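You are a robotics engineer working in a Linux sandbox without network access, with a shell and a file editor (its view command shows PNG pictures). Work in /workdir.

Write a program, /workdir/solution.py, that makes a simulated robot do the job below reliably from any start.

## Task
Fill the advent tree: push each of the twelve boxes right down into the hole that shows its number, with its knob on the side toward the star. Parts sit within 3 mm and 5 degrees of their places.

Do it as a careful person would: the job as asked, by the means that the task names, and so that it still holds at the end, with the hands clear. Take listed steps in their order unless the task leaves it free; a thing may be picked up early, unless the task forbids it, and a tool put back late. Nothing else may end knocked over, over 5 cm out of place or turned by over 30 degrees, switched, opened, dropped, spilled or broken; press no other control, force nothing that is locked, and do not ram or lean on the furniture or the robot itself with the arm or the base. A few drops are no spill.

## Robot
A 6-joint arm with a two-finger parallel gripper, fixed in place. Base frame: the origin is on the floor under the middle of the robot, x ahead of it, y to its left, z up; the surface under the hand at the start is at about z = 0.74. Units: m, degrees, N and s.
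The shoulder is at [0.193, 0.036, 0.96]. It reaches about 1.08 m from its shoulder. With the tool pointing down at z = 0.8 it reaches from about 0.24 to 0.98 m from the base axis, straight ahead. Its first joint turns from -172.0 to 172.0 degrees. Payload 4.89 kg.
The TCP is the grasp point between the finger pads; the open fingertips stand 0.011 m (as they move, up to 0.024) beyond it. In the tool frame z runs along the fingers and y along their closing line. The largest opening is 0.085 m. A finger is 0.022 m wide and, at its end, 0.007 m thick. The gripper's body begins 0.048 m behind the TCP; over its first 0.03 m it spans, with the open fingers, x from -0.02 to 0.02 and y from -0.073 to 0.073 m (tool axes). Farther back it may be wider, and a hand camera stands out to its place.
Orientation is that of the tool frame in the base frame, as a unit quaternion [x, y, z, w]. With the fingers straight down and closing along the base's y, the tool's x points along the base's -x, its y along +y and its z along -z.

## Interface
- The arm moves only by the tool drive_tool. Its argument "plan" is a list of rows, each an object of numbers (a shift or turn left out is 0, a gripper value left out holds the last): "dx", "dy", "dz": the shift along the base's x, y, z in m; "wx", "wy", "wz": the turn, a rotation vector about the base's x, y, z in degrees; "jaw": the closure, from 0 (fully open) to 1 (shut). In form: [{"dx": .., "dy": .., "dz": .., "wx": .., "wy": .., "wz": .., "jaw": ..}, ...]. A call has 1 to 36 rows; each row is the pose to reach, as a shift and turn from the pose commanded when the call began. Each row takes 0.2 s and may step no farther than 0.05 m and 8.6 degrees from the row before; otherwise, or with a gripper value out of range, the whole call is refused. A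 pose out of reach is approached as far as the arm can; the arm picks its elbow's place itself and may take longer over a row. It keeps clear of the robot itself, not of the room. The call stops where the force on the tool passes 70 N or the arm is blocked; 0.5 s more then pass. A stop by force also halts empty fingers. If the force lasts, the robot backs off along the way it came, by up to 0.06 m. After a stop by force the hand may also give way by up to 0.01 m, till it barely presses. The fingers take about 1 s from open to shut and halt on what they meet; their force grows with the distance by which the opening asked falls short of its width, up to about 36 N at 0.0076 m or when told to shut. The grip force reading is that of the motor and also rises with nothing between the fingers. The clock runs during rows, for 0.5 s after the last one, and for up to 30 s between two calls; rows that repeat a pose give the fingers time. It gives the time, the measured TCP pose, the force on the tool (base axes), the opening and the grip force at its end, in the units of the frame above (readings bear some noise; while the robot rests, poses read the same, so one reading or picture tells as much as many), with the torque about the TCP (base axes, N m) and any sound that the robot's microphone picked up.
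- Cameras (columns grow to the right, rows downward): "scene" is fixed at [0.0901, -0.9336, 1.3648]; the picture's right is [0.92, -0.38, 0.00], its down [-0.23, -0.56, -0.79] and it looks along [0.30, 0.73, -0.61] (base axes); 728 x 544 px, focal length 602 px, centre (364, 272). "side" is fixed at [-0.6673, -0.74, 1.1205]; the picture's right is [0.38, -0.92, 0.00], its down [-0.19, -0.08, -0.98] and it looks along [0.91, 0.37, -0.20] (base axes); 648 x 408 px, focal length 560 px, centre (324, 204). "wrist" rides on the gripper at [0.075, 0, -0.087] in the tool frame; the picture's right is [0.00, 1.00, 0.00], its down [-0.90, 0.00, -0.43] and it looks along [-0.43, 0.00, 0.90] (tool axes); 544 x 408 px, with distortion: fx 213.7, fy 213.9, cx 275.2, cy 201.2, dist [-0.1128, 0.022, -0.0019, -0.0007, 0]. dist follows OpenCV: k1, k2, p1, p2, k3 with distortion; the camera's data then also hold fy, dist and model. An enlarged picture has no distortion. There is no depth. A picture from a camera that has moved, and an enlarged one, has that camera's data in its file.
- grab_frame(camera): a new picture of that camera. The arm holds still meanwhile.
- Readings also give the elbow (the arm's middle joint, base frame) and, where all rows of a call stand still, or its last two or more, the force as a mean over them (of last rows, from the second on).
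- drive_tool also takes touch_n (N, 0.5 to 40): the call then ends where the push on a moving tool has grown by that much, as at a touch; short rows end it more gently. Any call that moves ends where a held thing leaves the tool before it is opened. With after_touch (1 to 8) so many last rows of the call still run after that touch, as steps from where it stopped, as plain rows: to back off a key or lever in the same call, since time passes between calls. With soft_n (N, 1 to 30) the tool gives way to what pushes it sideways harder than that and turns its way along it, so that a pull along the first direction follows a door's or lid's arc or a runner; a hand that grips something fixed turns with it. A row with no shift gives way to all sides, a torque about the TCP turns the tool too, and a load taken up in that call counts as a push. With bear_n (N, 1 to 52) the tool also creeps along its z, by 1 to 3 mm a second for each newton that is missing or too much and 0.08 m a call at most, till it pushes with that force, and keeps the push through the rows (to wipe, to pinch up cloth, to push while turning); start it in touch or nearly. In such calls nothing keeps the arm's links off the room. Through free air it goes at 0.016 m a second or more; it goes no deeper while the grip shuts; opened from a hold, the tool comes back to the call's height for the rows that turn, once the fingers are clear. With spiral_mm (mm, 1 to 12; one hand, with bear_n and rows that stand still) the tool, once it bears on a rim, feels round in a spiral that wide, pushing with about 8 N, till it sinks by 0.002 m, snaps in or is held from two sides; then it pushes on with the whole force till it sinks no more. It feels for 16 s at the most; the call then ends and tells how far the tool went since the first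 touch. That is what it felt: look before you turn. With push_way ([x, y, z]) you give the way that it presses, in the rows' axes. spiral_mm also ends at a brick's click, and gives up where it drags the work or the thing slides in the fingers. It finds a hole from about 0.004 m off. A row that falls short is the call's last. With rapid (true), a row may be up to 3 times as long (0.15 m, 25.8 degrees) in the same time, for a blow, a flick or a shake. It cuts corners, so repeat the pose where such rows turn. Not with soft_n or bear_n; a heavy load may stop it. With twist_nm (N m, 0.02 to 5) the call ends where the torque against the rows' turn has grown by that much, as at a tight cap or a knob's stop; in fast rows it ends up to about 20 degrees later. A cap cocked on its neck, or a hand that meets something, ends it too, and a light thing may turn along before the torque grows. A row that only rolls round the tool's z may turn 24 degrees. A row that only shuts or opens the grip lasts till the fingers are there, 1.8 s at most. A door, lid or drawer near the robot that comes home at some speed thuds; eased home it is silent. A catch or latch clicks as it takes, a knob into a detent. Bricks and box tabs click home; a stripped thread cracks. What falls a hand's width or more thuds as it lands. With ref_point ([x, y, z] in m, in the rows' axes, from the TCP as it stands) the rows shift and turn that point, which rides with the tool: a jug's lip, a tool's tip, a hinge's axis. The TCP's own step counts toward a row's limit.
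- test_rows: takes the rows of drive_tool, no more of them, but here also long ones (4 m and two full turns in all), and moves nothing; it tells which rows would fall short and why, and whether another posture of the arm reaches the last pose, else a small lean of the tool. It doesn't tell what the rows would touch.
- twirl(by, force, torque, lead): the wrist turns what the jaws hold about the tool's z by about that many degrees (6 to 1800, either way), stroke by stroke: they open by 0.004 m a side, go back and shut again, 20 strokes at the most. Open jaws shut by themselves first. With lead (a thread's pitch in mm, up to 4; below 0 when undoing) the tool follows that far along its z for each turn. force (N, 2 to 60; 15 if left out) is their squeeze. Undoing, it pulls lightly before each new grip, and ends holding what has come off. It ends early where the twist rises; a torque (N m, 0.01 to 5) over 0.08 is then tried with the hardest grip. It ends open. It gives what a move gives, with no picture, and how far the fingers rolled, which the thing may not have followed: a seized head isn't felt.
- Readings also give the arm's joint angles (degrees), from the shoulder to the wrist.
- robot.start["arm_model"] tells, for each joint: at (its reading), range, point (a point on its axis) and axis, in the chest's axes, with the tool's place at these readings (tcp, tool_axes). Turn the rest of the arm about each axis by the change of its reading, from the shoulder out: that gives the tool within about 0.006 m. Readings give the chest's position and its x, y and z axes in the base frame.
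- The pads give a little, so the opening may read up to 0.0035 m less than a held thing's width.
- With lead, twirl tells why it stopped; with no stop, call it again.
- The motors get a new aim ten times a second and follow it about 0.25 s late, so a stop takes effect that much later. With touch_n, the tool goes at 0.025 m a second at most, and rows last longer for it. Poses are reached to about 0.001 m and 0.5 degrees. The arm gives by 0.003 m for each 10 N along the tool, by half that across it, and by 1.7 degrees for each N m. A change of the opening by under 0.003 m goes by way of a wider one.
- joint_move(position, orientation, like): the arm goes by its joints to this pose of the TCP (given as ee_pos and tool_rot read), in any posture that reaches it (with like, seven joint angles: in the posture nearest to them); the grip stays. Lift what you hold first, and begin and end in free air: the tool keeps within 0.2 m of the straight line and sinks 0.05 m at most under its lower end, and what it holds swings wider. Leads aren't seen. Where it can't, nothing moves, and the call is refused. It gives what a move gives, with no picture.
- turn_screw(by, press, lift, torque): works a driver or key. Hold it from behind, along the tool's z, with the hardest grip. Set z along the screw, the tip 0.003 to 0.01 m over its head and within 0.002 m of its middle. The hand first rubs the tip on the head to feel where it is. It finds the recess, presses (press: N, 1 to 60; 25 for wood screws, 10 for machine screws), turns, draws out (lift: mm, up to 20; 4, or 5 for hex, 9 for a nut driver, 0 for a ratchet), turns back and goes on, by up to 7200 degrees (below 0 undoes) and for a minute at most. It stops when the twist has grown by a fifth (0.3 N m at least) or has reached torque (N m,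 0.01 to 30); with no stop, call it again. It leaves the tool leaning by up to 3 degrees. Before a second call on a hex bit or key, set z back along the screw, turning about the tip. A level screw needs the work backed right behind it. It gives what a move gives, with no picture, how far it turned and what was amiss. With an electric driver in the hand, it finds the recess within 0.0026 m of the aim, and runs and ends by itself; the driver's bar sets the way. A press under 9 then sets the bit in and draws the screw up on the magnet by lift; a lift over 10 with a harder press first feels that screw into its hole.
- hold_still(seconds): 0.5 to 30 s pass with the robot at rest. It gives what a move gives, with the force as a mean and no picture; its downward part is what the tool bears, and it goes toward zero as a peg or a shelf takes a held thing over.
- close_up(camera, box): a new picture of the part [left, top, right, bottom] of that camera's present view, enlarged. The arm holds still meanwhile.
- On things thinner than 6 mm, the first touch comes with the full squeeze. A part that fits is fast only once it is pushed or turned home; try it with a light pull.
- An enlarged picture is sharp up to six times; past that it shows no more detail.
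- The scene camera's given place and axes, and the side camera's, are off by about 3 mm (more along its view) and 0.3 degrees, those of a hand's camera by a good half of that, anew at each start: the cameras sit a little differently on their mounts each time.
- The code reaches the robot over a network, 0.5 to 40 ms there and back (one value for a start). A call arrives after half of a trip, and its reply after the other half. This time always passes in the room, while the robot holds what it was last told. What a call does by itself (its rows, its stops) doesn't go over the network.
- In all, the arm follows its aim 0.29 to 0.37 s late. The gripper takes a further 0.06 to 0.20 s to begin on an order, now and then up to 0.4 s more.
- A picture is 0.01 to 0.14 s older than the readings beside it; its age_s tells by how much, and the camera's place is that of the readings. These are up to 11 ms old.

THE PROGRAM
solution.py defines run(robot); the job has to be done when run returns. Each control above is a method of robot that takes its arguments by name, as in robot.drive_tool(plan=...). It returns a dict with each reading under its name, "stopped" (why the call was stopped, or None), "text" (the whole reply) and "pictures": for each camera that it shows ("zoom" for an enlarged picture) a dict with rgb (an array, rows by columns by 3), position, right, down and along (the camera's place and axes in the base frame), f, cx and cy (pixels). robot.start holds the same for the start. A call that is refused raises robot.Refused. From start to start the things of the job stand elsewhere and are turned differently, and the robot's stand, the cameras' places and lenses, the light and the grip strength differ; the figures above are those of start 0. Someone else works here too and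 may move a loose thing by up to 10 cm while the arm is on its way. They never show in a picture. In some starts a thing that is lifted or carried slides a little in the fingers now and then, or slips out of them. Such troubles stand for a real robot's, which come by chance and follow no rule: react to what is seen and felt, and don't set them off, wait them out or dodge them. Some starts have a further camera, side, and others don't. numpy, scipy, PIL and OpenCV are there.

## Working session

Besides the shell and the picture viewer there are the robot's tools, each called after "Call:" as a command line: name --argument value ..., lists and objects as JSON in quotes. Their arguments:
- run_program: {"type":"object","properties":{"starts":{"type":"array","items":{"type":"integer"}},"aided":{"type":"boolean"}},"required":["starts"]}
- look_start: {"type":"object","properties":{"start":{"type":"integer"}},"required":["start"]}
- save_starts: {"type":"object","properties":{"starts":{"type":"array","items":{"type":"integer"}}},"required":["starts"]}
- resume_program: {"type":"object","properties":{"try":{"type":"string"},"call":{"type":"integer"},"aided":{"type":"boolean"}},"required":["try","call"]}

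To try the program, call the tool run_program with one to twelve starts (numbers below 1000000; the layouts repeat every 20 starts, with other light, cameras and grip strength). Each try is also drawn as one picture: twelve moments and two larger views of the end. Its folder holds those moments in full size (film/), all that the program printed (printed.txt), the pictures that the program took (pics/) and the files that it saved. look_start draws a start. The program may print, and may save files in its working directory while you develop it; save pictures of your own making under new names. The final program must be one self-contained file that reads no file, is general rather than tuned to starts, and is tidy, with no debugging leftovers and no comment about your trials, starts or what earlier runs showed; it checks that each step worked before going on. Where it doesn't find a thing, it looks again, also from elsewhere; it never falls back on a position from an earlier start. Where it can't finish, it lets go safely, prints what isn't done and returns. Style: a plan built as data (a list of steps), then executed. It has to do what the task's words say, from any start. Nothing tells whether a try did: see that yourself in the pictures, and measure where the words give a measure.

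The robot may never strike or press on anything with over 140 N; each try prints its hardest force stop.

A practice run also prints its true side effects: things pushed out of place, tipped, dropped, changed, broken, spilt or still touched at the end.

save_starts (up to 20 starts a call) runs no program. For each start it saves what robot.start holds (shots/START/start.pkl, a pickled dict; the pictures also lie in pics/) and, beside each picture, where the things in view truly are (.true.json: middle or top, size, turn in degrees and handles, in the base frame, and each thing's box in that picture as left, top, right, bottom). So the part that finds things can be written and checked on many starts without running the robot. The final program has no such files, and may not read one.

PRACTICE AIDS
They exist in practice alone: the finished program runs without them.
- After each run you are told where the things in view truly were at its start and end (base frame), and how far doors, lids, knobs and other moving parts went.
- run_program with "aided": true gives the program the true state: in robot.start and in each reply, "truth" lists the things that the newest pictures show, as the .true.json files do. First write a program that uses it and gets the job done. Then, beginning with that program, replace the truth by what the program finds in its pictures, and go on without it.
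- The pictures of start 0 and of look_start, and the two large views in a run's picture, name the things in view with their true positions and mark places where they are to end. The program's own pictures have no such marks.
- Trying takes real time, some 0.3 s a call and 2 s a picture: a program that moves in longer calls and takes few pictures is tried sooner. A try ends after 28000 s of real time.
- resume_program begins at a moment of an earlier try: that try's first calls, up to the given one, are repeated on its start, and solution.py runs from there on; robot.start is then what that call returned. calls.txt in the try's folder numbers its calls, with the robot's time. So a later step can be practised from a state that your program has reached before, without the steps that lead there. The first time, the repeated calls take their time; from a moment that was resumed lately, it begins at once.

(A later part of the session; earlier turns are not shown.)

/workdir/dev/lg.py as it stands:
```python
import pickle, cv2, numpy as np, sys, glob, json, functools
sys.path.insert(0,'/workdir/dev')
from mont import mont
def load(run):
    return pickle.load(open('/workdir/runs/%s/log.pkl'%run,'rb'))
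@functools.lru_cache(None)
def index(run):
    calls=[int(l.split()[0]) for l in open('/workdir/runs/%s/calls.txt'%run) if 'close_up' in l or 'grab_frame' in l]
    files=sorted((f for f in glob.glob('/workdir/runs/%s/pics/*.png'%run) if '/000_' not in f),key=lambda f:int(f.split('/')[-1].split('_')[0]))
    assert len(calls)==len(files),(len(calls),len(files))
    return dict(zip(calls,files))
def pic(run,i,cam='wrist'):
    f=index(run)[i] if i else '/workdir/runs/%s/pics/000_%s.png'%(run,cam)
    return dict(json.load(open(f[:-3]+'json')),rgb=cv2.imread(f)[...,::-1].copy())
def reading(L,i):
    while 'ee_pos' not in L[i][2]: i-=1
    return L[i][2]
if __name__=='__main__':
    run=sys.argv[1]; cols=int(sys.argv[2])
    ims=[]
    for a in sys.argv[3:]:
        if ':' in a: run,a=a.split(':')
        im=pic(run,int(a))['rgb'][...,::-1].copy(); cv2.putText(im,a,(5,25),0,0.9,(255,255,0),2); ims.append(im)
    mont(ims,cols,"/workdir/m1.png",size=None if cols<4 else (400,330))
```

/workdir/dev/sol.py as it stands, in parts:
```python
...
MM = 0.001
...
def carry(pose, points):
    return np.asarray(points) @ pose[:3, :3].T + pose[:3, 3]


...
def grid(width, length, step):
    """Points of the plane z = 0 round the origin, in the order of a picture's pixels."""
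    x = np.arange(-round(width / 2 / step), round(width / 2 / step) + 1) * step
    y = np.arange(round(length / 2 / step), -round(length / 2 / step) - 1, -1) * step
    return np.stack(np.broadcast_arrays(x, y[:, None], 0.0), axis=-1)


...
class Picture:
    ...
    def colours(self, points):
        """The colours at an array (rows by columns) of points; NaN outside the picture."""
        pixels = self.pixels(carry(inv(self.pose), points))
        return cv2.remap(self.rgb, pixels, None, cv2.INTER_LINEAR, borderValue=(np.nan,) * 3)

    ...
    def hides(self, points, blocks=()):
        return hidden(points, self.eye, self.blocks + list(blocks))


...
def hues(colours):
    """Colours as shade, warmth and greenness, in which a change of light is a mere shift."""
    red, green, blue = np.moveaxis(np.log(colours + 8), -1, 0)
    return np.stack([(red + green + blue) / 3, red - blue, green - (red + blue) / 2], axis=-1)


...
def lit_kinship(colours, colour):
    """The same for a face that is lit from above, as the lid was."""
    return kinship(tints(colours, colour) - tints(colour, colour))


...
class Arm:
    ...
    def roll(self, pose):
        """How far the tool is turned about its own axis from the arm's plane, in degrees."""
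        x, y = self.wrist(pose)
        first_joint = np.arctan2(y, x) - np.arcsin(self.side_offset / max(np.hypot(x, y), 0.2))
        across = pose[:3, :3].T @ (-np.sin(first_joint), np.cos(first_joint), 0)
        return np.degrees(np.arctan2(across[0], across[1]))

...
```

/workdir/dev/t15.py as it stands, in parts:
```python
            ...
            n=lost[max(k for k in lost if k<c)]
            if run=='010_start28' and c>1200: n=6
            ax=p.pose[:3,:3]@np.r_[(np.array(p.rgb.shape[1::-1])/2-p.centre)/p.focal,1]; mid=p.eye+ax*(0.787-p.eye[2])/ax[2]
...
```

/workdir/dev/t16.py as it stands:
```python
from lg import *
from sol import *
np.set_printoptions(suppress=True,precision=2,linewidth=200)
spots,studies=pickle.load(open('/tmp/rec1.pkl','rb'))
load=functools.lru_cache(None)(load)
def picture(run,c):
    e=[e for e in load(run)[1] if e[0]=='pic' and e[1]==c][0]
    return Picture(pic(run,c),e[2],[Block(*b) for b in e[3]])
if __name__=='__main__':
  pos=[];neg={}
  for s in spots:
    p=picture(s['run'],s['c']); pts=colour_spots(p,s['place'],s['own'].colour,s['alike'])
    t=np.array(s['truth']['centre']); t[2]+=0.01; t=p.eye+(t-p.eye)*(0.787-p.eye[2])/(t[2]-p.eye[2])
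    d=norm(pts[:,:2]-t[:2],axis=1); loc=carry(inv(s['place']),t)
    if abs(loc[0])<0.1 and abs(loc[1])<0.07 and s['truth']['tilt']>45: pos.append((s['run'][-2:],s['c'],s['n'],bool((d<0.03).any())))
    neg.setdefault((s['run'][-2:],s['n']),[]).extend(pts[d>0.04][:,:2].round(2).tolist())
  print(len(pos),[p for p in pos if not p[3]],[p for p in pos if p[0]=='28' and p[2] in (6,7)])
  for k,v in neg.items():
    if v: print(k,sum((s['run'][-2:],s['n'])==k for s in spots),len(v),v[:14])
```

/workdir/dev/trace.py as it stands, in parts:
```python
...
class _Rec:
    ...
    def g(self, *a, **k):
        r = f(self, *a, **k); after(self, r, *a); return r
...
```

```bash
cd /workdir/dev; sed -n '/picked 4/,/picked 5/p' ../runs/011_start22/printed.txt | grep -v "saw\|rel " | cut -c1-190 | head -24; echo;  sed -n '/picked 9/,/picked 10/p' ../runs/011_start28/printed.txt | grep -v "rel " | cut -c1-190 | head -60; echo;  sed -n '/picked 9/,/picked 10/p' ../runs/011_start21/printed.txt | grep -v "saw\|rel " | cut -c1-190 | head -24;  sed -n '/picked 3/,/picked 4/p' ../runs/011_start27/printed.txt | grep -v "saw\|rel " | cut -c1-190 | head -14
```

```text
#236 picked 4 t 379.9 real 405 q6 27.8 gap 0.0112 hand [-0.45 -0.76 -0.11 -0.18 -1.33 -0.27]
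put box 4 into its hole: INDUCED DROP
#257 shape q 0.90
TRUTH 4 [([0.689, -0.358, 0.765], 149)]
#257 studied 4 [ 689. -362.  787.] True l90 [ 695. -351.  771.] s0.00
#258 free grip on the fallen box 290 best -0.866 chosen -0.866 [ 729. -347.  789.] z [-0.43 -0.37 -0.83] x [ 0.87  0.07 -0.48] (0.012,)
put box 4 into its hole: the fingers shut to 0 mm, not to 12 mm
#278 shape q 0.89
TRUTH 4 [([0.689, -0.358, 0.765], 149)]
#278 studied 4 [ 692. -348.  787.] True l91 [ 695. -352.  771.] s0.00
#279 free grip on the fallen box 182 best -1.788 chosen -1.788 [ 727. -336.  779.] z [-0.5  -0.14 -0.85] x [ 0.83  0.18 -0.52] (0.012,)
put box 4 into its hole: the fingers shut to 0 mm, not to 12 mm
#299 shape q 0.89
TRUTH 4 [([0.689, -0.358, 0.765], 149)]
#299 studied 4 [ 694. -353.  787.] True l89 [ 695. -352.  771.] s0.00
#300 free grip on the fallen box 196 best -1.077 chosen -1.077 [ 726. -336.  780.] z [-0.47 -0.14 -0.87] x [ 0.85  0.2  -0.49] (0.012,)
put box 4 into its hole: the fingers shut to 0 mm, not to 12 mm
#320 shape q 0.90
TRUTH 4 [([0.689, -0.358, 0.765], 149)]
#320 studied 4 [ 695. -357.  787.] True l90 [ 695. -352.  771.] s0.00
#321 free grip on the fallen box 192 best -1.400 chosen -1.400 [ 726. -335.  780.] z [-0.48 -0.15 -0.86] x [ 0.84  0.19 -0.5 ] (0.012,)
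put box 4 into its hole: the fingers shut to 0 mm, not to 12 mm
#341 shape q 0.89
TRUTH 4 [([0.689, -0.358, 0.765], 149)]

#610 picked 9 t 992.4 real 1222 q6 146.3 gap 0.0115 hand [ 0.23 -0.39  0.29 -0.29 -0.29 -0.23]
put box 9 into its hole: INDUCED DROP
   #621 saw 1:[ 620. -401.  782.] l1 h-135 s0.98 2:[ 606. -353.  783.] l0 h-134 s0.97 4:[ 593. -305.  783.] l0 h-135 s0.96 5:[ 559. -340.  783.] l0 h-135 s0.97 6:[ 524. -375.  783.] l0 h-135
   #623 saw 2:[ 606. -353.  783.] l0 h-134 s0.98 5:[ 559. -339.  784.] l0 h-135 s0.97 4:[ 593. -304.  784.] l1 h-135 s0.96 7:[ 577. -261.  783.] l0 h-135 s0.97
   #625 saw 4:[ 594. -304.  783.] l0 h-135 s0.97 7:[ 578. -261.  783.] l0 h-135 s0.96
   #627 saw 7:[ 578. -260.  783.] l0 h-135 s0.95
   #632 saw 4:[ 593. -305.  784.] l0 h-135 s0.96 9:[ 640. -244.  767.] l90 h-105 s0.69
#632 shape q 0.75
TRUTH 9 [([0.638, -0.251, 0.766], 90)]
#632 studied 9 [ 633. -258.  788.] True l90 [ 638. -250.  768.] s0.00
#633 free grip on the fallen box 58 best -19.494 chosen -19.494 [ 645. -226.  779.] z [-0.   -0.01 -1.  ] x [ 0.26  0.97 -0.01] (0.012,)
   #636 t=1079.3 stopped in row 12: TOUCH  F [0.5, 0.1, -0.6] gap 0.0248 [0.6431, -0.2267, 0.7938]
   #637 t=1080.4 stopped in row 3: TOUCH  F [1.1, -0.2, -0.4] gap 0.0248 [0.6438, -0.2272, 0.7916]
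put box 9 into its hole: the fingers do not get round the box
   #640 saw 1:[ 619. -403.  778.] l2 h-136 s0.97 2:[ 606. -353.  783.] l0 h-134 s0.97 4:[ 593. -304.  783.] l1 h-135 s0.96 5:[ 559. -340.  783.] l1 h-135 s0.95 7:[ 577. -261.  783.] l0 h-135
   #642 saw 2:[ 606. -353.  783.] l1 h-134 s0.97 5:[ 559. -339.  783.] l2 h-135 s0.89 4:[ 593. -305.  783.] l0 h-135 s0.96 7:[ 577. -260.  783.] l0 h-135 s0.97
   #644 saw 4:[ 594. -305.  783.] l0 h-135 s0.97 7:[ 578. -261.  783.] l0 h-135 s0.96
   #646 saw 7:[ 578. -260.  783.] l0 h-135 s0.96
   #651 saw 4:[ 593. -305.  784.] l0 h-135 s0.96
#651 shape q 0.72
TRUTH 9 [([0.637, -0.25, 0.766], 90)]
#651 studied 9 [ 633. -256.  788.] True l91 [ 637. -250.  768.] s0.00
#652 free grip on the fallen box 54 best -19.816 chosen -19.816 [ 640. -225.  778.] z [-0.   -0.02 -1.  ] x [ 0.13  0.99 -0.02] (0.012,)
   #655 t=1149.4 stopped in row 12: TOUCH  F [-0.4, -1.2, 1.0] gap 0.0244 [0.6409, -0.2251, 0.7915]
   #656 t=1150.5 stopped in row 3: TOUCH  F [-0.1, 0.4, 0.4] gap 0.0244 [0.6403, -0.2248, 0.7887]
put box 9 into its hole: the fingers do not get round the box
   #659 saw 2:[ 606. -353.  784.] l1 h-134 s0.97 4:[ 593. -304.  784.] l1 h-135 s0.95 5:[ 559. -340.  784.] l1 h-135 s0.95 7:[ 577. -261.  783.] l0 h-135 s0.89
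   #661 saw 2:[ 606. -353.  784.] l0 h-134 s0.98 4:[ 593. -304.  783.] l0 h-135 s0.97 5:[ 558. -340.  783.] l1 h-135 s0.95 7:[ 577. -261.  783.] l0 h-135 s0.97
   #663 saw 4:[ 594. -305.  783.] l0 h-135 s0.97 7:[ 578. -261.  783.] l0 h-135 s0.96
   #665 saw 7:[ 577. -260.  783.] l0 h-135 s0.96
   #670 saw 4:[ 593. -305.  783.] l0 h-135 s0.97
#670 shape q 0.76
TRUTH 9 [([0.635, -0.25, 0.766], 90)]
#670 studied 9 [ 632. -257.  788.] True l90 [ 636. -250.  768.] s0.00
#671 free grip on the fallen box 56 best -19.808 chosen -19.808 [ 634. -225.  778.] z [ 0.01 -0.   -1.  ] x [-0.05  1.   -0.01] (0.012,)
   #674 t=1223.1 stopped in row 12: TOUCH  F [0.9, 0.0, 0.5] gap 0.0258 [0.6335, -0.2251, 0.7923]
   #675 t=1224.2 stopped in row 3: TOUCH  F [0.3, 0.5, 0.1] gap 0.0258 [0.6345, -0.2248, 0.7899]
put box 9 into its hole: the fingers do not get round the box
   #678 saw 2:[ 606. -353.  783.] l0 h-134 s0.97 4:[ 593. -304.  784.] l1 h-135 s0.95 7:[ 577. -261.  784.] l0 h-135 s0.94
   #680 saw 2:[ 606. -353.  784.] l0 h-134 s0.98 4:[ 593. -304.  783.] l0 h-135 s0.96 5:[ 559. -339.  783.] l2 h-135 s0.91 7:[ 577. -261.  783.] l0 h-135 s0.97
   #682 saw 4:[ 594. -305.  783.] l0 h-135 s0.97 7:[ 578. -261.  783.] l0 h-135 s0.95
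   #684 saw 7:[ 577. -260.  784.] l0 h-135 s0.96
   #689 saw 4:[ 593. -305.  784.] l0 h-135 s0.96
#689 shape q 0.76
TRUTH 9 [([0.635, -0.251, 0.766], 90)]
#689 studied 9 [ 634. -258.  788.] True l90 [ 635. -250.  768.] s0.00
#690 free grip on the fallen box 36 best -43.650 chosen -43.650 [ 630. -222.  777.] z [ 0.01 -0.18 -0.98] x [-0.18  0.97 -0.18] (0.012,)
   #693 t=1295.8 stopped in row 12: TOUCH  F [-0.3, 0.4, 0.4] gap 0.0257 [0.6303, -0.2197, 0.7902]
   #694 t=1296.9 stopped in row 3: TOUCH  F [1.0, -1.4, 0.3] gap 0.0253 [0.6307, -0.2201, 0.7886]
put box 9 into its hole: the fingers do not get round the box
   #697 saw 2:[ 606. -353.  783.] l0 h-134 s0.98 4:[ 593. -304.  784.] l1 h-135 s0.96 5:[ 558. -340.  783.] l1 h-135 s0.86 7:[ 577. -261.  783.] l0 h-135 s0.96
   #699 saw 2:[ 606. -353.  784.] l0 h-134 s0.98 5:[ 558. -340.  784.] l1 h-135 s0.95 4:[ 593. -304.  784.] l0 h-135 s0.96 7:[ 577. -261.  783.] l0 h-135 s0.98
   #701 saw 4:[ 594. -304.  783.] l0 h-135 s0.97 7:[ 578. -261.  783.] l0 h-135 s0.96
   #703 saw 7:[ 577. -260.  783.] l0 h-135 s0.97
   #708 saw 4:[ 593. -305.  784.] l0 h-135 s0.96
#708 shape q 0.80
TRUTH 9 [([0.635, -0.251, 0.766], 90)]
#708 studied 9 [ 635. -259.  788.] True l91 [ 635. -251.  768.] s0.00
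#709 free grip on the fallen box 2 best -189.849 chosen -189.849 [ 632. -226.  777.] z [-0.22 -0.09 -0.97] x [-0.3   0.95 -0.02] (0.012,)
#714 took 0.012 0.0114 phi 90

#658 picked 9 t 1242.5 real 1444 q6 9.6 gap 0.0112 hand [-0.7   0.09  1.27 -0.18  0.2   0.3 ]
put box 9 into its hole: INDUCED DROP
#679 shape q 0.76
TRUTH 9 [([0.583, -0.313, 0.766], 90)]
#679 studied 9 [ 573. -315.  787.] True l89 [ 583. -312.  768.] s0.00
#680 free grip on the fallen box 74 best -15.229 chosen -15.229 [ 610. -321.  777.] z [-0.15  0.06 -0.99] x [ 0.94 -0.31 -0.16] (0.012,)
   #683 t=1332.7 stopped in row 12: TOUCH  F [0.3, -0.7, 0.5] gap 0.0248 [0.6112, -0.3207, 0.793]
   #684 t=1333.8 stopped in row 3: TOUCH  F [0.9, -0.5, 0.4] gap 0.0248 [0.6115, -0.321, 0.7925]
put box 9 into its hole: the fingers do not get round the box
#699 shape q 0.74
TRUTH 9 [([0.582, -0.312, 0.766], 90)]
#699 studied 9 [ 574. -313.  787.] True l90 [ 582. -311.  768.] s0.00
#700 free grip on the fallen box 78 best -19.982 chosen -19.982 [ 606. -319.  779.] z [-0.   -0.02 -1.  ] x [ 0.95 -0.32  0.  ] (0.012,)
   #703 t=1422.2 stopped in row 12: TOUCH  F [0.0, -0.4, 0.6] gap 0.0249 [0.6051, -0.319, 0.7924]
   #704 t=1423.3 stopped in row 3: TOUCH  F [-0.5, -0.3, 0.3] gap 0.0249 [0.6063, -0.3189, 0.79]
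put box 9 into its hole: the fingers do not get round the box
#718 shape q 0.75
TRUTH 9 [([0.583, -0.309, 0.766], 90)]
#718 studied 9 [ 575. -311.  787.] True l89 [ 583. -308.  768.] s0.00
#719 free grip on the fallen box 82 best -5.931 chosen -5.931 [ 589. -310.  792.] z [-0.47  0.12 -0.87] x [ 0.84 -0.23 -0.48] (0.034,)
#723 took 0.034 0.0381 phi 60
#724 free spot for the box 300 best 0.013 chosen 0.013 [ 410. -475.  793.] z [-0.29 -0.5  -0.82] x [-0.41 -0.71  0.57] ()
   #732 t=1527.8 stopped in row 5: TOUCH  F [-0.2, 0.7, -0.2] gap 0.0381 [0.4093, -0.4749, 0.7927]
#734 set down
#187 picked 3 t 312.4 real 386 q6 150.8 gap 0.0112 hand [ 0.91  0.17  0.48 -0.09  0.28  0.18]
put box 3 into its hole: INDUCED DROP
TRUTH 3 [([0.532, -0.632, 0.771], 90)]
#203 studied 3 [ 540. -629.  787.] True l90 [ 533. -631.  771.] s0.91
#204 free grip on the fallen box 224 best 0.708 chosen 0.708 [ 501. -646.  784.] z [ 0.49  0.08 -0.87] x [-0.85 -0.14 -0.5 ] (0.012,)
   #207 t=354.0 stopped in row 7: TOUCH  F [0.4, 0.5, -0.2] gap 0.0254 [0.482, -0.65, 0.8191]
   #208 t=355.0 stopped in row 3: TOUCH  F [-0.1, -0.9, 0.1] gap 0.0254 [0.4819, -0.6499, 0.8191]
put box 3 into its hole: the fingers do not get round the box
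#222 shape q 0.76
TRUTH 3 [([0.484, -0.671, 0.771], 90)]
#222 studied 3 [ 490. -664.  787.] True l89 [ 485. -671.  772.] s0.00
#223 free grip on the fallen box 134 best 15.609 chosen 15.609 [ 484. -671.  785.] z [ 0.49  0.07 -0.87] x [0.86 0.11 0.49] (0.038,)
#227 took 0.038 0.0378 phi 60
#228 free spot for the box 239 best 0.008 chosen 0.008 [ 398. -734.  783.] z [-0.5  -0.28 -0.82] x [ 0.71  0.41 -0.57] ()
```

View /workdir/runs/011_start24/pics/000_scene.png

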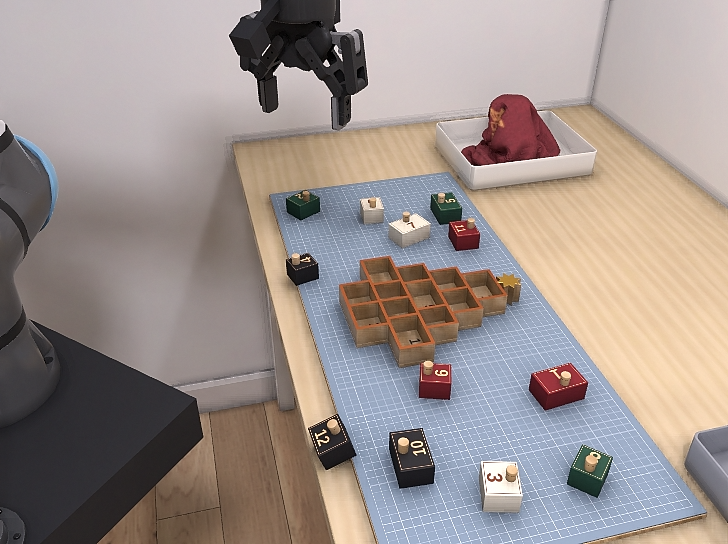

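```bash
cd /workdir/dev; grep -v "saw\|rel " ../runs/011_start20/printed.txt | grep -B12 -A10 "put box 10 into its hole: the move" | cut -c1-200; echo;  grep -v "saw\|rel " ../runs/011_start24/printed.txt | grep -B12 -A10 "put box 11 into its hole: the move" | cut -c1-200
```

```text
#818 free grip on the fallen box 738 best 53.691 chosen 53.691 [ 531. -342.  823.] z [ 0.08 -0.15 -0.99] x [-0.48  0.86 -0.16] (0.056,)
   #819 t=1419.9  ['stops so far: 10, the hardest at 91 N'] F [0.7, -0.8, -0.4] gap 0.0691 [0.5264, -0.3314, 0.882]
   #820 t=1423.4  ['stops so far: 10, the hardest at 91 N'] F [-0.1, -0.3, -0.4] gap 0.0691 [0.5301, -0.3429, 0.8226]
   #821 t=1424.4  ['stops so far: 10, the hardest at 91 N'] F [0.3, 0.2, 0.5] gap 0.0691 [0.5315, -0.342, 0.8227]
   #822 t=1426.3  ['stops so far: 10, the hardest at 91 N'] F [0.0, -0.4, 0.5] gap 0.0561 [0.5315, -0.342, 0.8229]
#822 took 0.056 0.0561 phi 30
#823 free spot for the box 300 best 0.011 chosen 0.011 [ 474. -461.  779.] z [-0.43 -0.26 -0.87] x [-0.75 -0.43  0.5 ] ()
   #824 t=1429.5  ['stops so far: 10, the hardest at 91 N'] F [0.8, -0.1, 0.0] gap 0.0561 [0.5309, -0.3415, 0.8629]
   #825 t=1431.5  ['stops so far: 10, the hardest at 91 N'] F [-0.6, -0.3, -0.4] gap 0.0561 [0.5315, -0.3431, 0.8946]
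   #826 t=1437.6  ['stops so far: 10, the hardest at 91 N'] F [1.3, -0.6, -0.1] gap 0.0561 [0.4738, -0.4599, 0.8914]
   #827 t=1439.6  ['stops so far: 10, the hardest at 91 N'] F [-1.0, 1.0, -0.3] gap 0.0561 [0.4743, -0.4619, 0.8635]
   #828 t=1442.4 stopped in row 2: TOUCH ['stops so far: 10, the hardest at 91 N'] F [0.9, 0.0, 2.3] gap 0.0561 [0.4748, -0.4605, 0.821]
put box 10 into its hole: the move was stopped in row 2: the force on the tool changed by as much as was asked; the commanded pose now lies on the row's line, as far along as the tool got
   #829 t=1443.3  ['stops so far: 10, the hardest at 91 N'] F [0.8, -0.5, 2.4] gap 0.0561 [0.4747, -0.4605, 0.821]
#830 free spot for the box 300 best 0.012 chosen 0.012 [ 474. -461.  779.] z [-0.43 -0.26 -0.87] x [-0.75 -0.43  0.5 ] ()
   #831 t=1446.7  ['stops so far: 10, the hardest at 91 N'] F [-0.7, 0.7, 0.0] gap 0.0561 [0.4739, -0.4611, 0.8614]
   #832 t=1448.8  ['stops so far: 10, the hardest at 91 N'] F [0.9, -0.5, -0.9] gap 0.0561 [0.4749, -0.4606, 0.8948]
   #833 t=1449.8  ['stops so far: 10, the hardest at 91 N'] F [-0.1, 0.1, -0.1] gap 0.0561 [0.4738, -0.4612, 0.8922]
   #834 t=1451.8  ['stops so far: 10, the hardest at 91 N'] F [0.4, 0.8, -0.2] gap 0.0561 [0.4749, -0.4606, 0.8641]
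   #835 t=1454.7 stopped in row 2: TOUCH ['stops so far: 10, the hardest at 91 N'] F [1.1, 0.2, 1.0] gap 0.0561 [0.475, -0.4613, 0.8206]
setting box 10 aside: the move was stopped in row 2: the force on the tool changed by as much as was asked; the commanded pose now lies on the row's line, as far along as the tool got
   #836 t=1455.5  ['stops so far: 10, the hardest at 91 N'] F [0.2, 0.2, 1.6] gap 0.0561 [0.4749, -0.4612, 0.8206]
   #837 t=1456.5 stopped in row 2: TOUCH ['stops so far: 10, the hardest at 91 N'] F [1.8, 0.1, 0.0] gap 0.0561 [0.4751, -0.4613, 0.8206]

   #1083 t=2489.4  ['stops so far: 1, the hardest at 88 N'] F [0.3, 0.3, -0.6] gap 0.057 [0.3675, -0.4348, 0.7798]
   #1084 t=2490.4  ['stops so far: 1, the hardest at 88 N'] F [1.1, 0.0, -0.2] gap 0.057 [0.3696, -0.4364, 0.7799]
   #1085 t=2492.6  ['stops so far: 1, the hardest at 88 N'] F [0.2, 0.7, 0.4] gap 0.044 [0.3696, -0.4364, 0.7798]
#1085 took 0.044 0.044 phi 60
#1086 free spot for the box 300 best 0.010 chosen 0.010 [ 671. -313.  782.] z [ 0.57 -0.   -0.82] x [0.82 0.   0.57] ()
   #1087 t=2498.2  ['stops so far: 1, the hardest at 88 N'] F [-0.6, -0.5, -1.0] gap 0.044 [0.3684, -0.4355, 0.8631]
   #1088 t=2500.2  ['stops so far: 1, the hardest at 88 N'] F [0.0, 0.2, 0.4] gap 0.044 [0.3692, -0.4385, 0.894]
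   #1089 t=2507.1  ['stops so far: 1, the hardest at 88 N'] F [0.8, -0.6, -0.6] gap 0.044 [0.5141, -0.3777, 0.8926]
   #1090 t=2514.0  ['stops so far: 1, the hardest at 88 N'] F [0.9, 0.5, 0.0] gap 0.044 [0.6559, -0.3174, 0.8934]
   #1091 t=2515.5  ['stops so far: 1, the hardest at 88 N'] F [0.8, -0.7, -0.6] gap 0.044 [0.6703, -0.314, 0.8924]
   #1092 t=2517.5  ['stops so far: 1, the hardest at 88 N'] F [0.1, 0.9, -0.2] gap 0.044 [0.671, -0.3133, 0.8637]
   #1093 t=2521.1 stopped in row 3: TOUCH ['stops so far: 1, the hardest at 88 N'] F [-1.4, -0.3, 1.5] gap 0.0123 [0.6735, -0.3129, 0.8032]
put box 11 into its hole: the move was stopped in row 3: the force on the tool changed by as much as was asked; the commanded pose now lies on the row's line, as far along as the tool got
   #1094 t=2521.9  ['stops so far: 1, the hardest at 88 N'] F [-1.5, -1.1, 1.7] gap 0.0123 [0.6735, -0.3128, 0.8032]
#1095 free spot for the box 300 best 0.012 chosen 0.012 [ 671. -313.  782.] z [ 0.57 -0.   -0.82] x [0.82 0.   0.57] ()
   #1096 t=2526.0  ['stops so far: 1, the hardest at 88 N'] F [-0.8, -0.5, -0.9] gap 0.0123 [0.6729, -0.3137, 0.8613]
   #1097 t=2528.2  ['stops so far: 1, the hardest at 88 N'] F [0.6, 0.4, 0.2] gap 0.0123 [0.6739, -0.3121, 0.8941]
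   #1098 t=2529.3  ['stops so far: 1, the hardest at 88 N'] F [0.1, 0.0, 0.1] gap 0.0123 [0.6711, -0.3131, 0.893]
   #1099 t=2531.4  ['stops so far: 1, the hardest at 88 N'] F [1.4, 0.4, -0.1] gap 0.0115 [0.6702, -0.3137, 0.8648]
   #1100 t=2534.9 stopped in row 3: TOUCH ['stops so far: 1, the hardest at 88 N'] F [0.5, 0.0, -0.4] gap 0.0115 [0.6721, -0.3124, 0.8034]
setting box 11 aside: the move was stopped in row 3: the force on the tool changed by as much as was asked; the commanded pose now lies on the row's line, as far along as the tool got
   #1101 t=2535.8  ['stops so far: 1, the hardest at 88 N'] F [0.1, -0.3, -0.6] gap 0.0115 [0.6722, -0.3124, 0.8039]
   #1102 t=2536.9 stopped in row 3: TOUCH ['stops so far: 1, the hardest at 88 N'] F [0.5, -0.5, 0.8] gap 0.0115 [0.6721, -0.3125, 0.8034]
```

```bash
cd /workdir/dev; sed -i "s/^            if run=='010_start28' and c>1200: n=6/            if run=='010_start28' and c>1200: n=6\n            if run=='011_start28' and c>920: n=8\n            if run=='011_start22' and c>730: n=4\n            if run=='011_start20' and c>460: continue/" t15.py
(python3 t15.py /tmp/recA.pkl 011_start20 011_start21 011_start22 011_start23 > /tmp/a.txt 2>&1 &  python3 t15.py /tmp/recB.pkl 011_start24 011_start27 011_start28 011_start29 > /tmp/b.txt 2>&1; wait); cat /tmp/a.txt /tmp/b.txt
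python3 - <<'EOF'
import pickle
from sol import *
S=[[],[]]
for f in ('/tmp/rec1.pkl','/tmp/recA.pkl','/tmp/recB.pkl'):
    a,b=pickle.load(open(f,'rb')); S[0]+=a; S[1]+=b
pickle.dump(S,open('/tmp/rec2.pkl','wb')); print(len(S[0]),len(S[1]))
EOF
sed -i 's/rec1/rec2/' t16.py
cat > t24.py <<'EOF'
from t16 import *
rows={}
for s in spots:
    if s['truth']['tilt']<45: continue
    p=picture(s['run'],s['c']); t=np.array(s['truth']['centre'])+(0,0,0.017)
    loc=carry(inv(s['place']),t)
    if abs(loc[0])<0.1 and abs(loc[1])<0.07:
        c=p.colours(grid(0.012,0.012,MM)+t).reshape(-1,3)
        if not np.isfinite(c).all(): continue
        c=np.median(c,axis=0)
        rows.setdefault('rgckgrcgckrk'[s['n']-1],[]).append((s['run'][-2:],s['c'],s['n'],hues(s['own'].colour),hues(c)-hues(s['own'].colour),float(lit_kinship(c,s['own'].colour))))
for k,v in rows.items():
    print(k,len(v))
    for r in sorted(v,key=lambda r:r[-1])[:9]: print('  ',*r[:5],'%.2f'%r[5])
    d=np.array([r[4] for r in v]); print('  mean',d.mean(0),'sd',d.std(0))
EOF
python3 t24.py
```

```text
89 45
217 54
565 208
r 25
   28 828 11 [ 4.15  0.85 -0.36] [-0.25  0.13 -0.19] 0.56
   28 1121 11 [ 4.16  0.84 -0.36] [-0.18  0.14 -0.19] 0.58
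   24 66 1 [ 4.56  0.68 -0.45] [-0.29  0.22 -0.15] 0.62
   27 411 6 [ 4.43  0.68 -0.43] [-0.43  0.19 -0.15] 0.65
   25 127 1 [ 4.72  0.75 -0.42] [-0.32  0.19 -0.15] 0.65
   26 296 6 [ 4.41  0.86 -0.43] [-0.4   0.21 -0.14] 0.67
   26 308 6 [ 4.41  0.86 -0.43] [-0.34  0.2  -0.14] 0.68
   28 1239 6 [ 4.09  0.83 -0.4 ] [-0.1   0.16 -0.15] 0.68
   29 373 6 [ 4.45  0.71 -0.45] [-0.16  0.18 -0.15] 0.68
  mean [-0.18  0.14 -0.13] sd [0.13 0.06 0.03]
c 34
   25 274 3 [5.4  0.21 0.01] [ 0.17 -0.21 -0.01] 0.68
   25 1121 9 [5.51 0.15 0.04] [ 0.06 -0.15 -0.04] 0.75
   25 883 9 [5.51 0.15 0.04] [ 0.06 -0.13 -0.03] 0.83
   25 560 7 [5.56 0.05 0.02] [-0.06  0.12  0.01] 0.84
   25 233 3 [5.4  0.21 0.01] [ 0.13 -0.09  0.04] 0.86
   21 707 9 [5.35 0.21 0.02] [ 0.2  -0.12  0.03] 0.86
   25 247 3 [5.4  0.21 0.01] [ 0.13 -0.09  0.04] 0.87
   24 232 3 [5.54 0.06 0.01] [-0.17  0.06 -0.  ] 0.96
   29 462 7 [5.34 0.15 0.  ] [ 0.15 -0.05  0.01] 0.97
  mean [ 0.03 -0.02  0.  ] sd [0.11 0.06 0.01]
g 30
   23 292 5 [ 4.03 -0.01  0.27] [-0.1  -0.23  0.1 ] 0.44
   28 504 8 [ 4.13 -0.02  0.25] [-0.17 -0.19  0.11] 0.50
   28 925 8 [ 4.13 -0.02  0.25] [-0.07 -0.19  0.11] 0.51
   28 570 8 [ 4.13 -0.02  0.25] [-0.21 -0.19  0.11] 0.53
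   28 991 8 [ 4.13 -0.02  0.25] [-0.19 -0.18  0.11] 0.54
   29 527 8 [ 4.45 -0.18  0.21] [-0.49 -0.13  0.14] 0.54
   23 319 5 [ 4.03 -0.01  0.27] [ 0.21 -0.21  0.06] 0.54
   29 539 8 [ 4.45 -0.18  0.21] [-0.4  -0.13  0.13] 0.58
   21 370 5 [ 4.24 -0.09  0.28] [ 0.14 -0.19  0.05] 0.67
  mean [-0.12 -0.15  0.08] sd [0.15 0.04 0.03]
k 34
   22 737 4 [ 3.98  0.2  -0.05] [-0.52 -0.16  0.02] 0.76
   22 330 4 [ 3.98  0.2  -0.05] [-0.52 -0.15  0.01] 0.77
   22 246 4 [ 3.98  0.2  -0.05] [-0.47 -0.15  0.01] 0.79
   22 288 4 [ 3.98  0.2  -0.05] [-0.42 -0.16  0.02] 0.79
   22 267 4 [ 3.98  0.2  -0.05] [-0.44 -0.16  0.02] 0.79
   22 309 4 [ 3.98  0.2  -0.05] [-0.39 -0.16  0.01] 0.79
   22 764 4 [ 3.98  0.2  -0.05] [-0.32 -0.15  0.02] 0.82
   25 1364 10 [ 4.4   0.07 -0.03] [-0.55  0.09  0.  ] 0.84
   21 273 4 [ 4.01  0.12 -0.03] [-0.12 -0.09  0.  ] 0.92
  mean [-0.34 -0.04 -0.  ] sd [0.14 0.06 0.01]
```

```bash
cd /workdir/dev; cat > t25.py <<'EOF'
from t16 import *
def matte(c,k=0.3,cap=17,w=(1.25,1,0.85)): return c-min(k*c.min(),cap)*np.array(w)
def spots2(picture, place, colour, blocks, rough, ringk, out):
    fine = picture.colours(carry(place, grid(0.28, 0.22, 2*MM/3)))
    shade=np.float32(np.log(np.nan_to_num(fine).mean(axis=2)+20)); 
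    grain=abs(cv2.GaussianBlur(shade,(0,0),0.7)-cv2.GaussianBlur(shade,(0,0),2.5))
    grain=cv2.blur(np.minimum(grain,0.04),(11,11))[::3,::3]
    points, reach = carry(place, grid(0.28, 0.22, 2 * MM)), 22
    level = lit_kinship(picture.colours(points), colour)
    if rough: level=level/(1+(grain/rough)**4)
    seen = np.isfinite(level)
    level = cv2.blur(np.float32(np.where(seen, level * ~picture.hides(2 * points - picture.eye, blocks), 0)), (9, 9))
    beside = np.pad(np.where(seen, level, out), reach, constant_values=out)
    ring = [np.roll(beside, (round(reach * np.cos(angle)), round(reach * np.sin(angle))), (0, 1)) for angle in np.radians(range(0, 360, 30))]
    contrast = cv2.blur(np.float32(level - np.sort(ring, axis=0)[-ringk, reach:-reach, reach:-reach]), (5, 5))
    peaks = (contrast > 0.1) & (contrast == cv2.dilate(contrast, np.ones((31, 31))))
    return points[peaks], contrast[peaks]
use=[s for i,s in enumerate(spots) if norm(s['place'][:2,3]-np.array(s['truth']['centre'][:2]))<0.13 or i%3==0]
P=[picture(s['run'],s['c']) for s in use]
for name,m,rough,ringk,out in (('old',lambda c:c,0,5,1),('matte',matte,0,5,1),('matte+grain.02',matte,0.02,5,1),('matte+grain.014',matte,0.014,5,1),('matte+grain.01',matte,0.01,5,1),('m+g.014 ring4',matte,0.014,4,0.6)):
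  pos=[];neg=[]
  for s,p in zip(use,P):
    pts,q=spots2(p,s['place'],m(s['own'].colour),s['alike'],rough,ringk,out)
    t=np.array(s['truth']['centre']); t[2]+=0.01; t=p.eye+(t-p.eye)*(0.787-p.eye[2])/(t[2]-p.eye[2])
    d=norm(pts[:,:2]-t[:2],axis=1); loc=carry(inv(s['place']),t)
    if abs(loc[0])<0.1 and abs(loc[1])<0.07 and s['truth']['tilt']>45: pos.append((round(float(q[d<0.025].max(initial=0)),2),s['run'][-5:].replace('art',''),s['c'],s['n']))
    neg+=q[d>0.04].tolist()
  neg=np.array(neg); print(name,len(pos),len(use),sorted(pos)[:9],[(th,int((neg>th).sum())) for th in (0.2,0.3,0.4,0.5)],flush=True)
EOF
python3 t25.py
```

```text
old 124 376 [(0.0, '20', 257, 4), (0.0, '26', 310, 6), (0.24, '28', 504, 8), (0.24, '29', 527, 8), (0.28, '26', 406, 7), (0.29, '25', 883, 9), (0.3, '29', 539, 8), (0.33, '28', 925, 8), (0.34, '23', 292, 5)] [(0.2, 172), (0.3, 97), (0.4, 52), (0.5, 21)]
matte 124 376 [(0.0, '26', 310, 6), (0.0, '27', 682, 10), (0.28, '25', 883, 9), (0.3, '26', 406, 7), (0.33, '25', 560, 7), (0.37, '25', 1121, 9), (0.44, '26', 308, 6), (0.51, '24', 232, 3), (0.51, '24', 259, 3)] [(0.2, 127), (0.3, 78), (0.4, 50), (0.5, 31)]
matte+grain.02 124 376 [(0.0, '26', 310, 6), (0.13, '25', 883, 9), (0.18, '26', 308, 6), (0.41, '26', 406, 7), (0.46, '25', 560, 7), (0.49, '25', 1121, 9), (0.55, '25', 274, 3), (0.64, '27', 682, 10), (0.65, '24', 259, 3)] [(0.2, 89), (0.3, 37), (0.4, 17), (0.5, 6)]
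matte+grain.014 124 376 [(0.0, '26', 310, 6), (0.12, '26', 308, 6), (0.18, '25', 883, 9), (0.48, '26', 406, 7), (0.58, '24', 591, 4), (0.58, '25', 1121, 9), (0.6, '24', 414, 4), (0.61, '25', 560, 7), (0.62, '26', 585, 10)] [(0.2, 59), (0.3, 31), (0.4, 19), (0.5, 8)]
matte+grain.01 124 376 [(0.0, '26', 308, 6), (0.0, '26', 310, 6), (0.2, '25', 883, 9), (0.52, '24', 591, 4), (0.53, '24', 414, 4), (0.54, '26', 406, 7), (0.57, '26', 585, 10), (0.63, '25', 1121, 9), (0.66, '22', 658, 12)] [(0.2, 43), (0.3, 30), (0.4, 20), (0.5, 14)]
m+g.014 ring4 124 376 [(0.0, '26', 308, 6), (0.11, '25', 883, 9), (0.23, '26', 310, 6), (0.3, '26', 406, 7), (0.52, '24', 591, 4), (0.55, '24', 414, 4), (0.56, '25', 1121, 9), (0.59, '25', 560, 7), (0.61, '25', 274, 3)] [(0.2, 45), (0.3, 23), (0.4, 13), (0.5, 7)]
```

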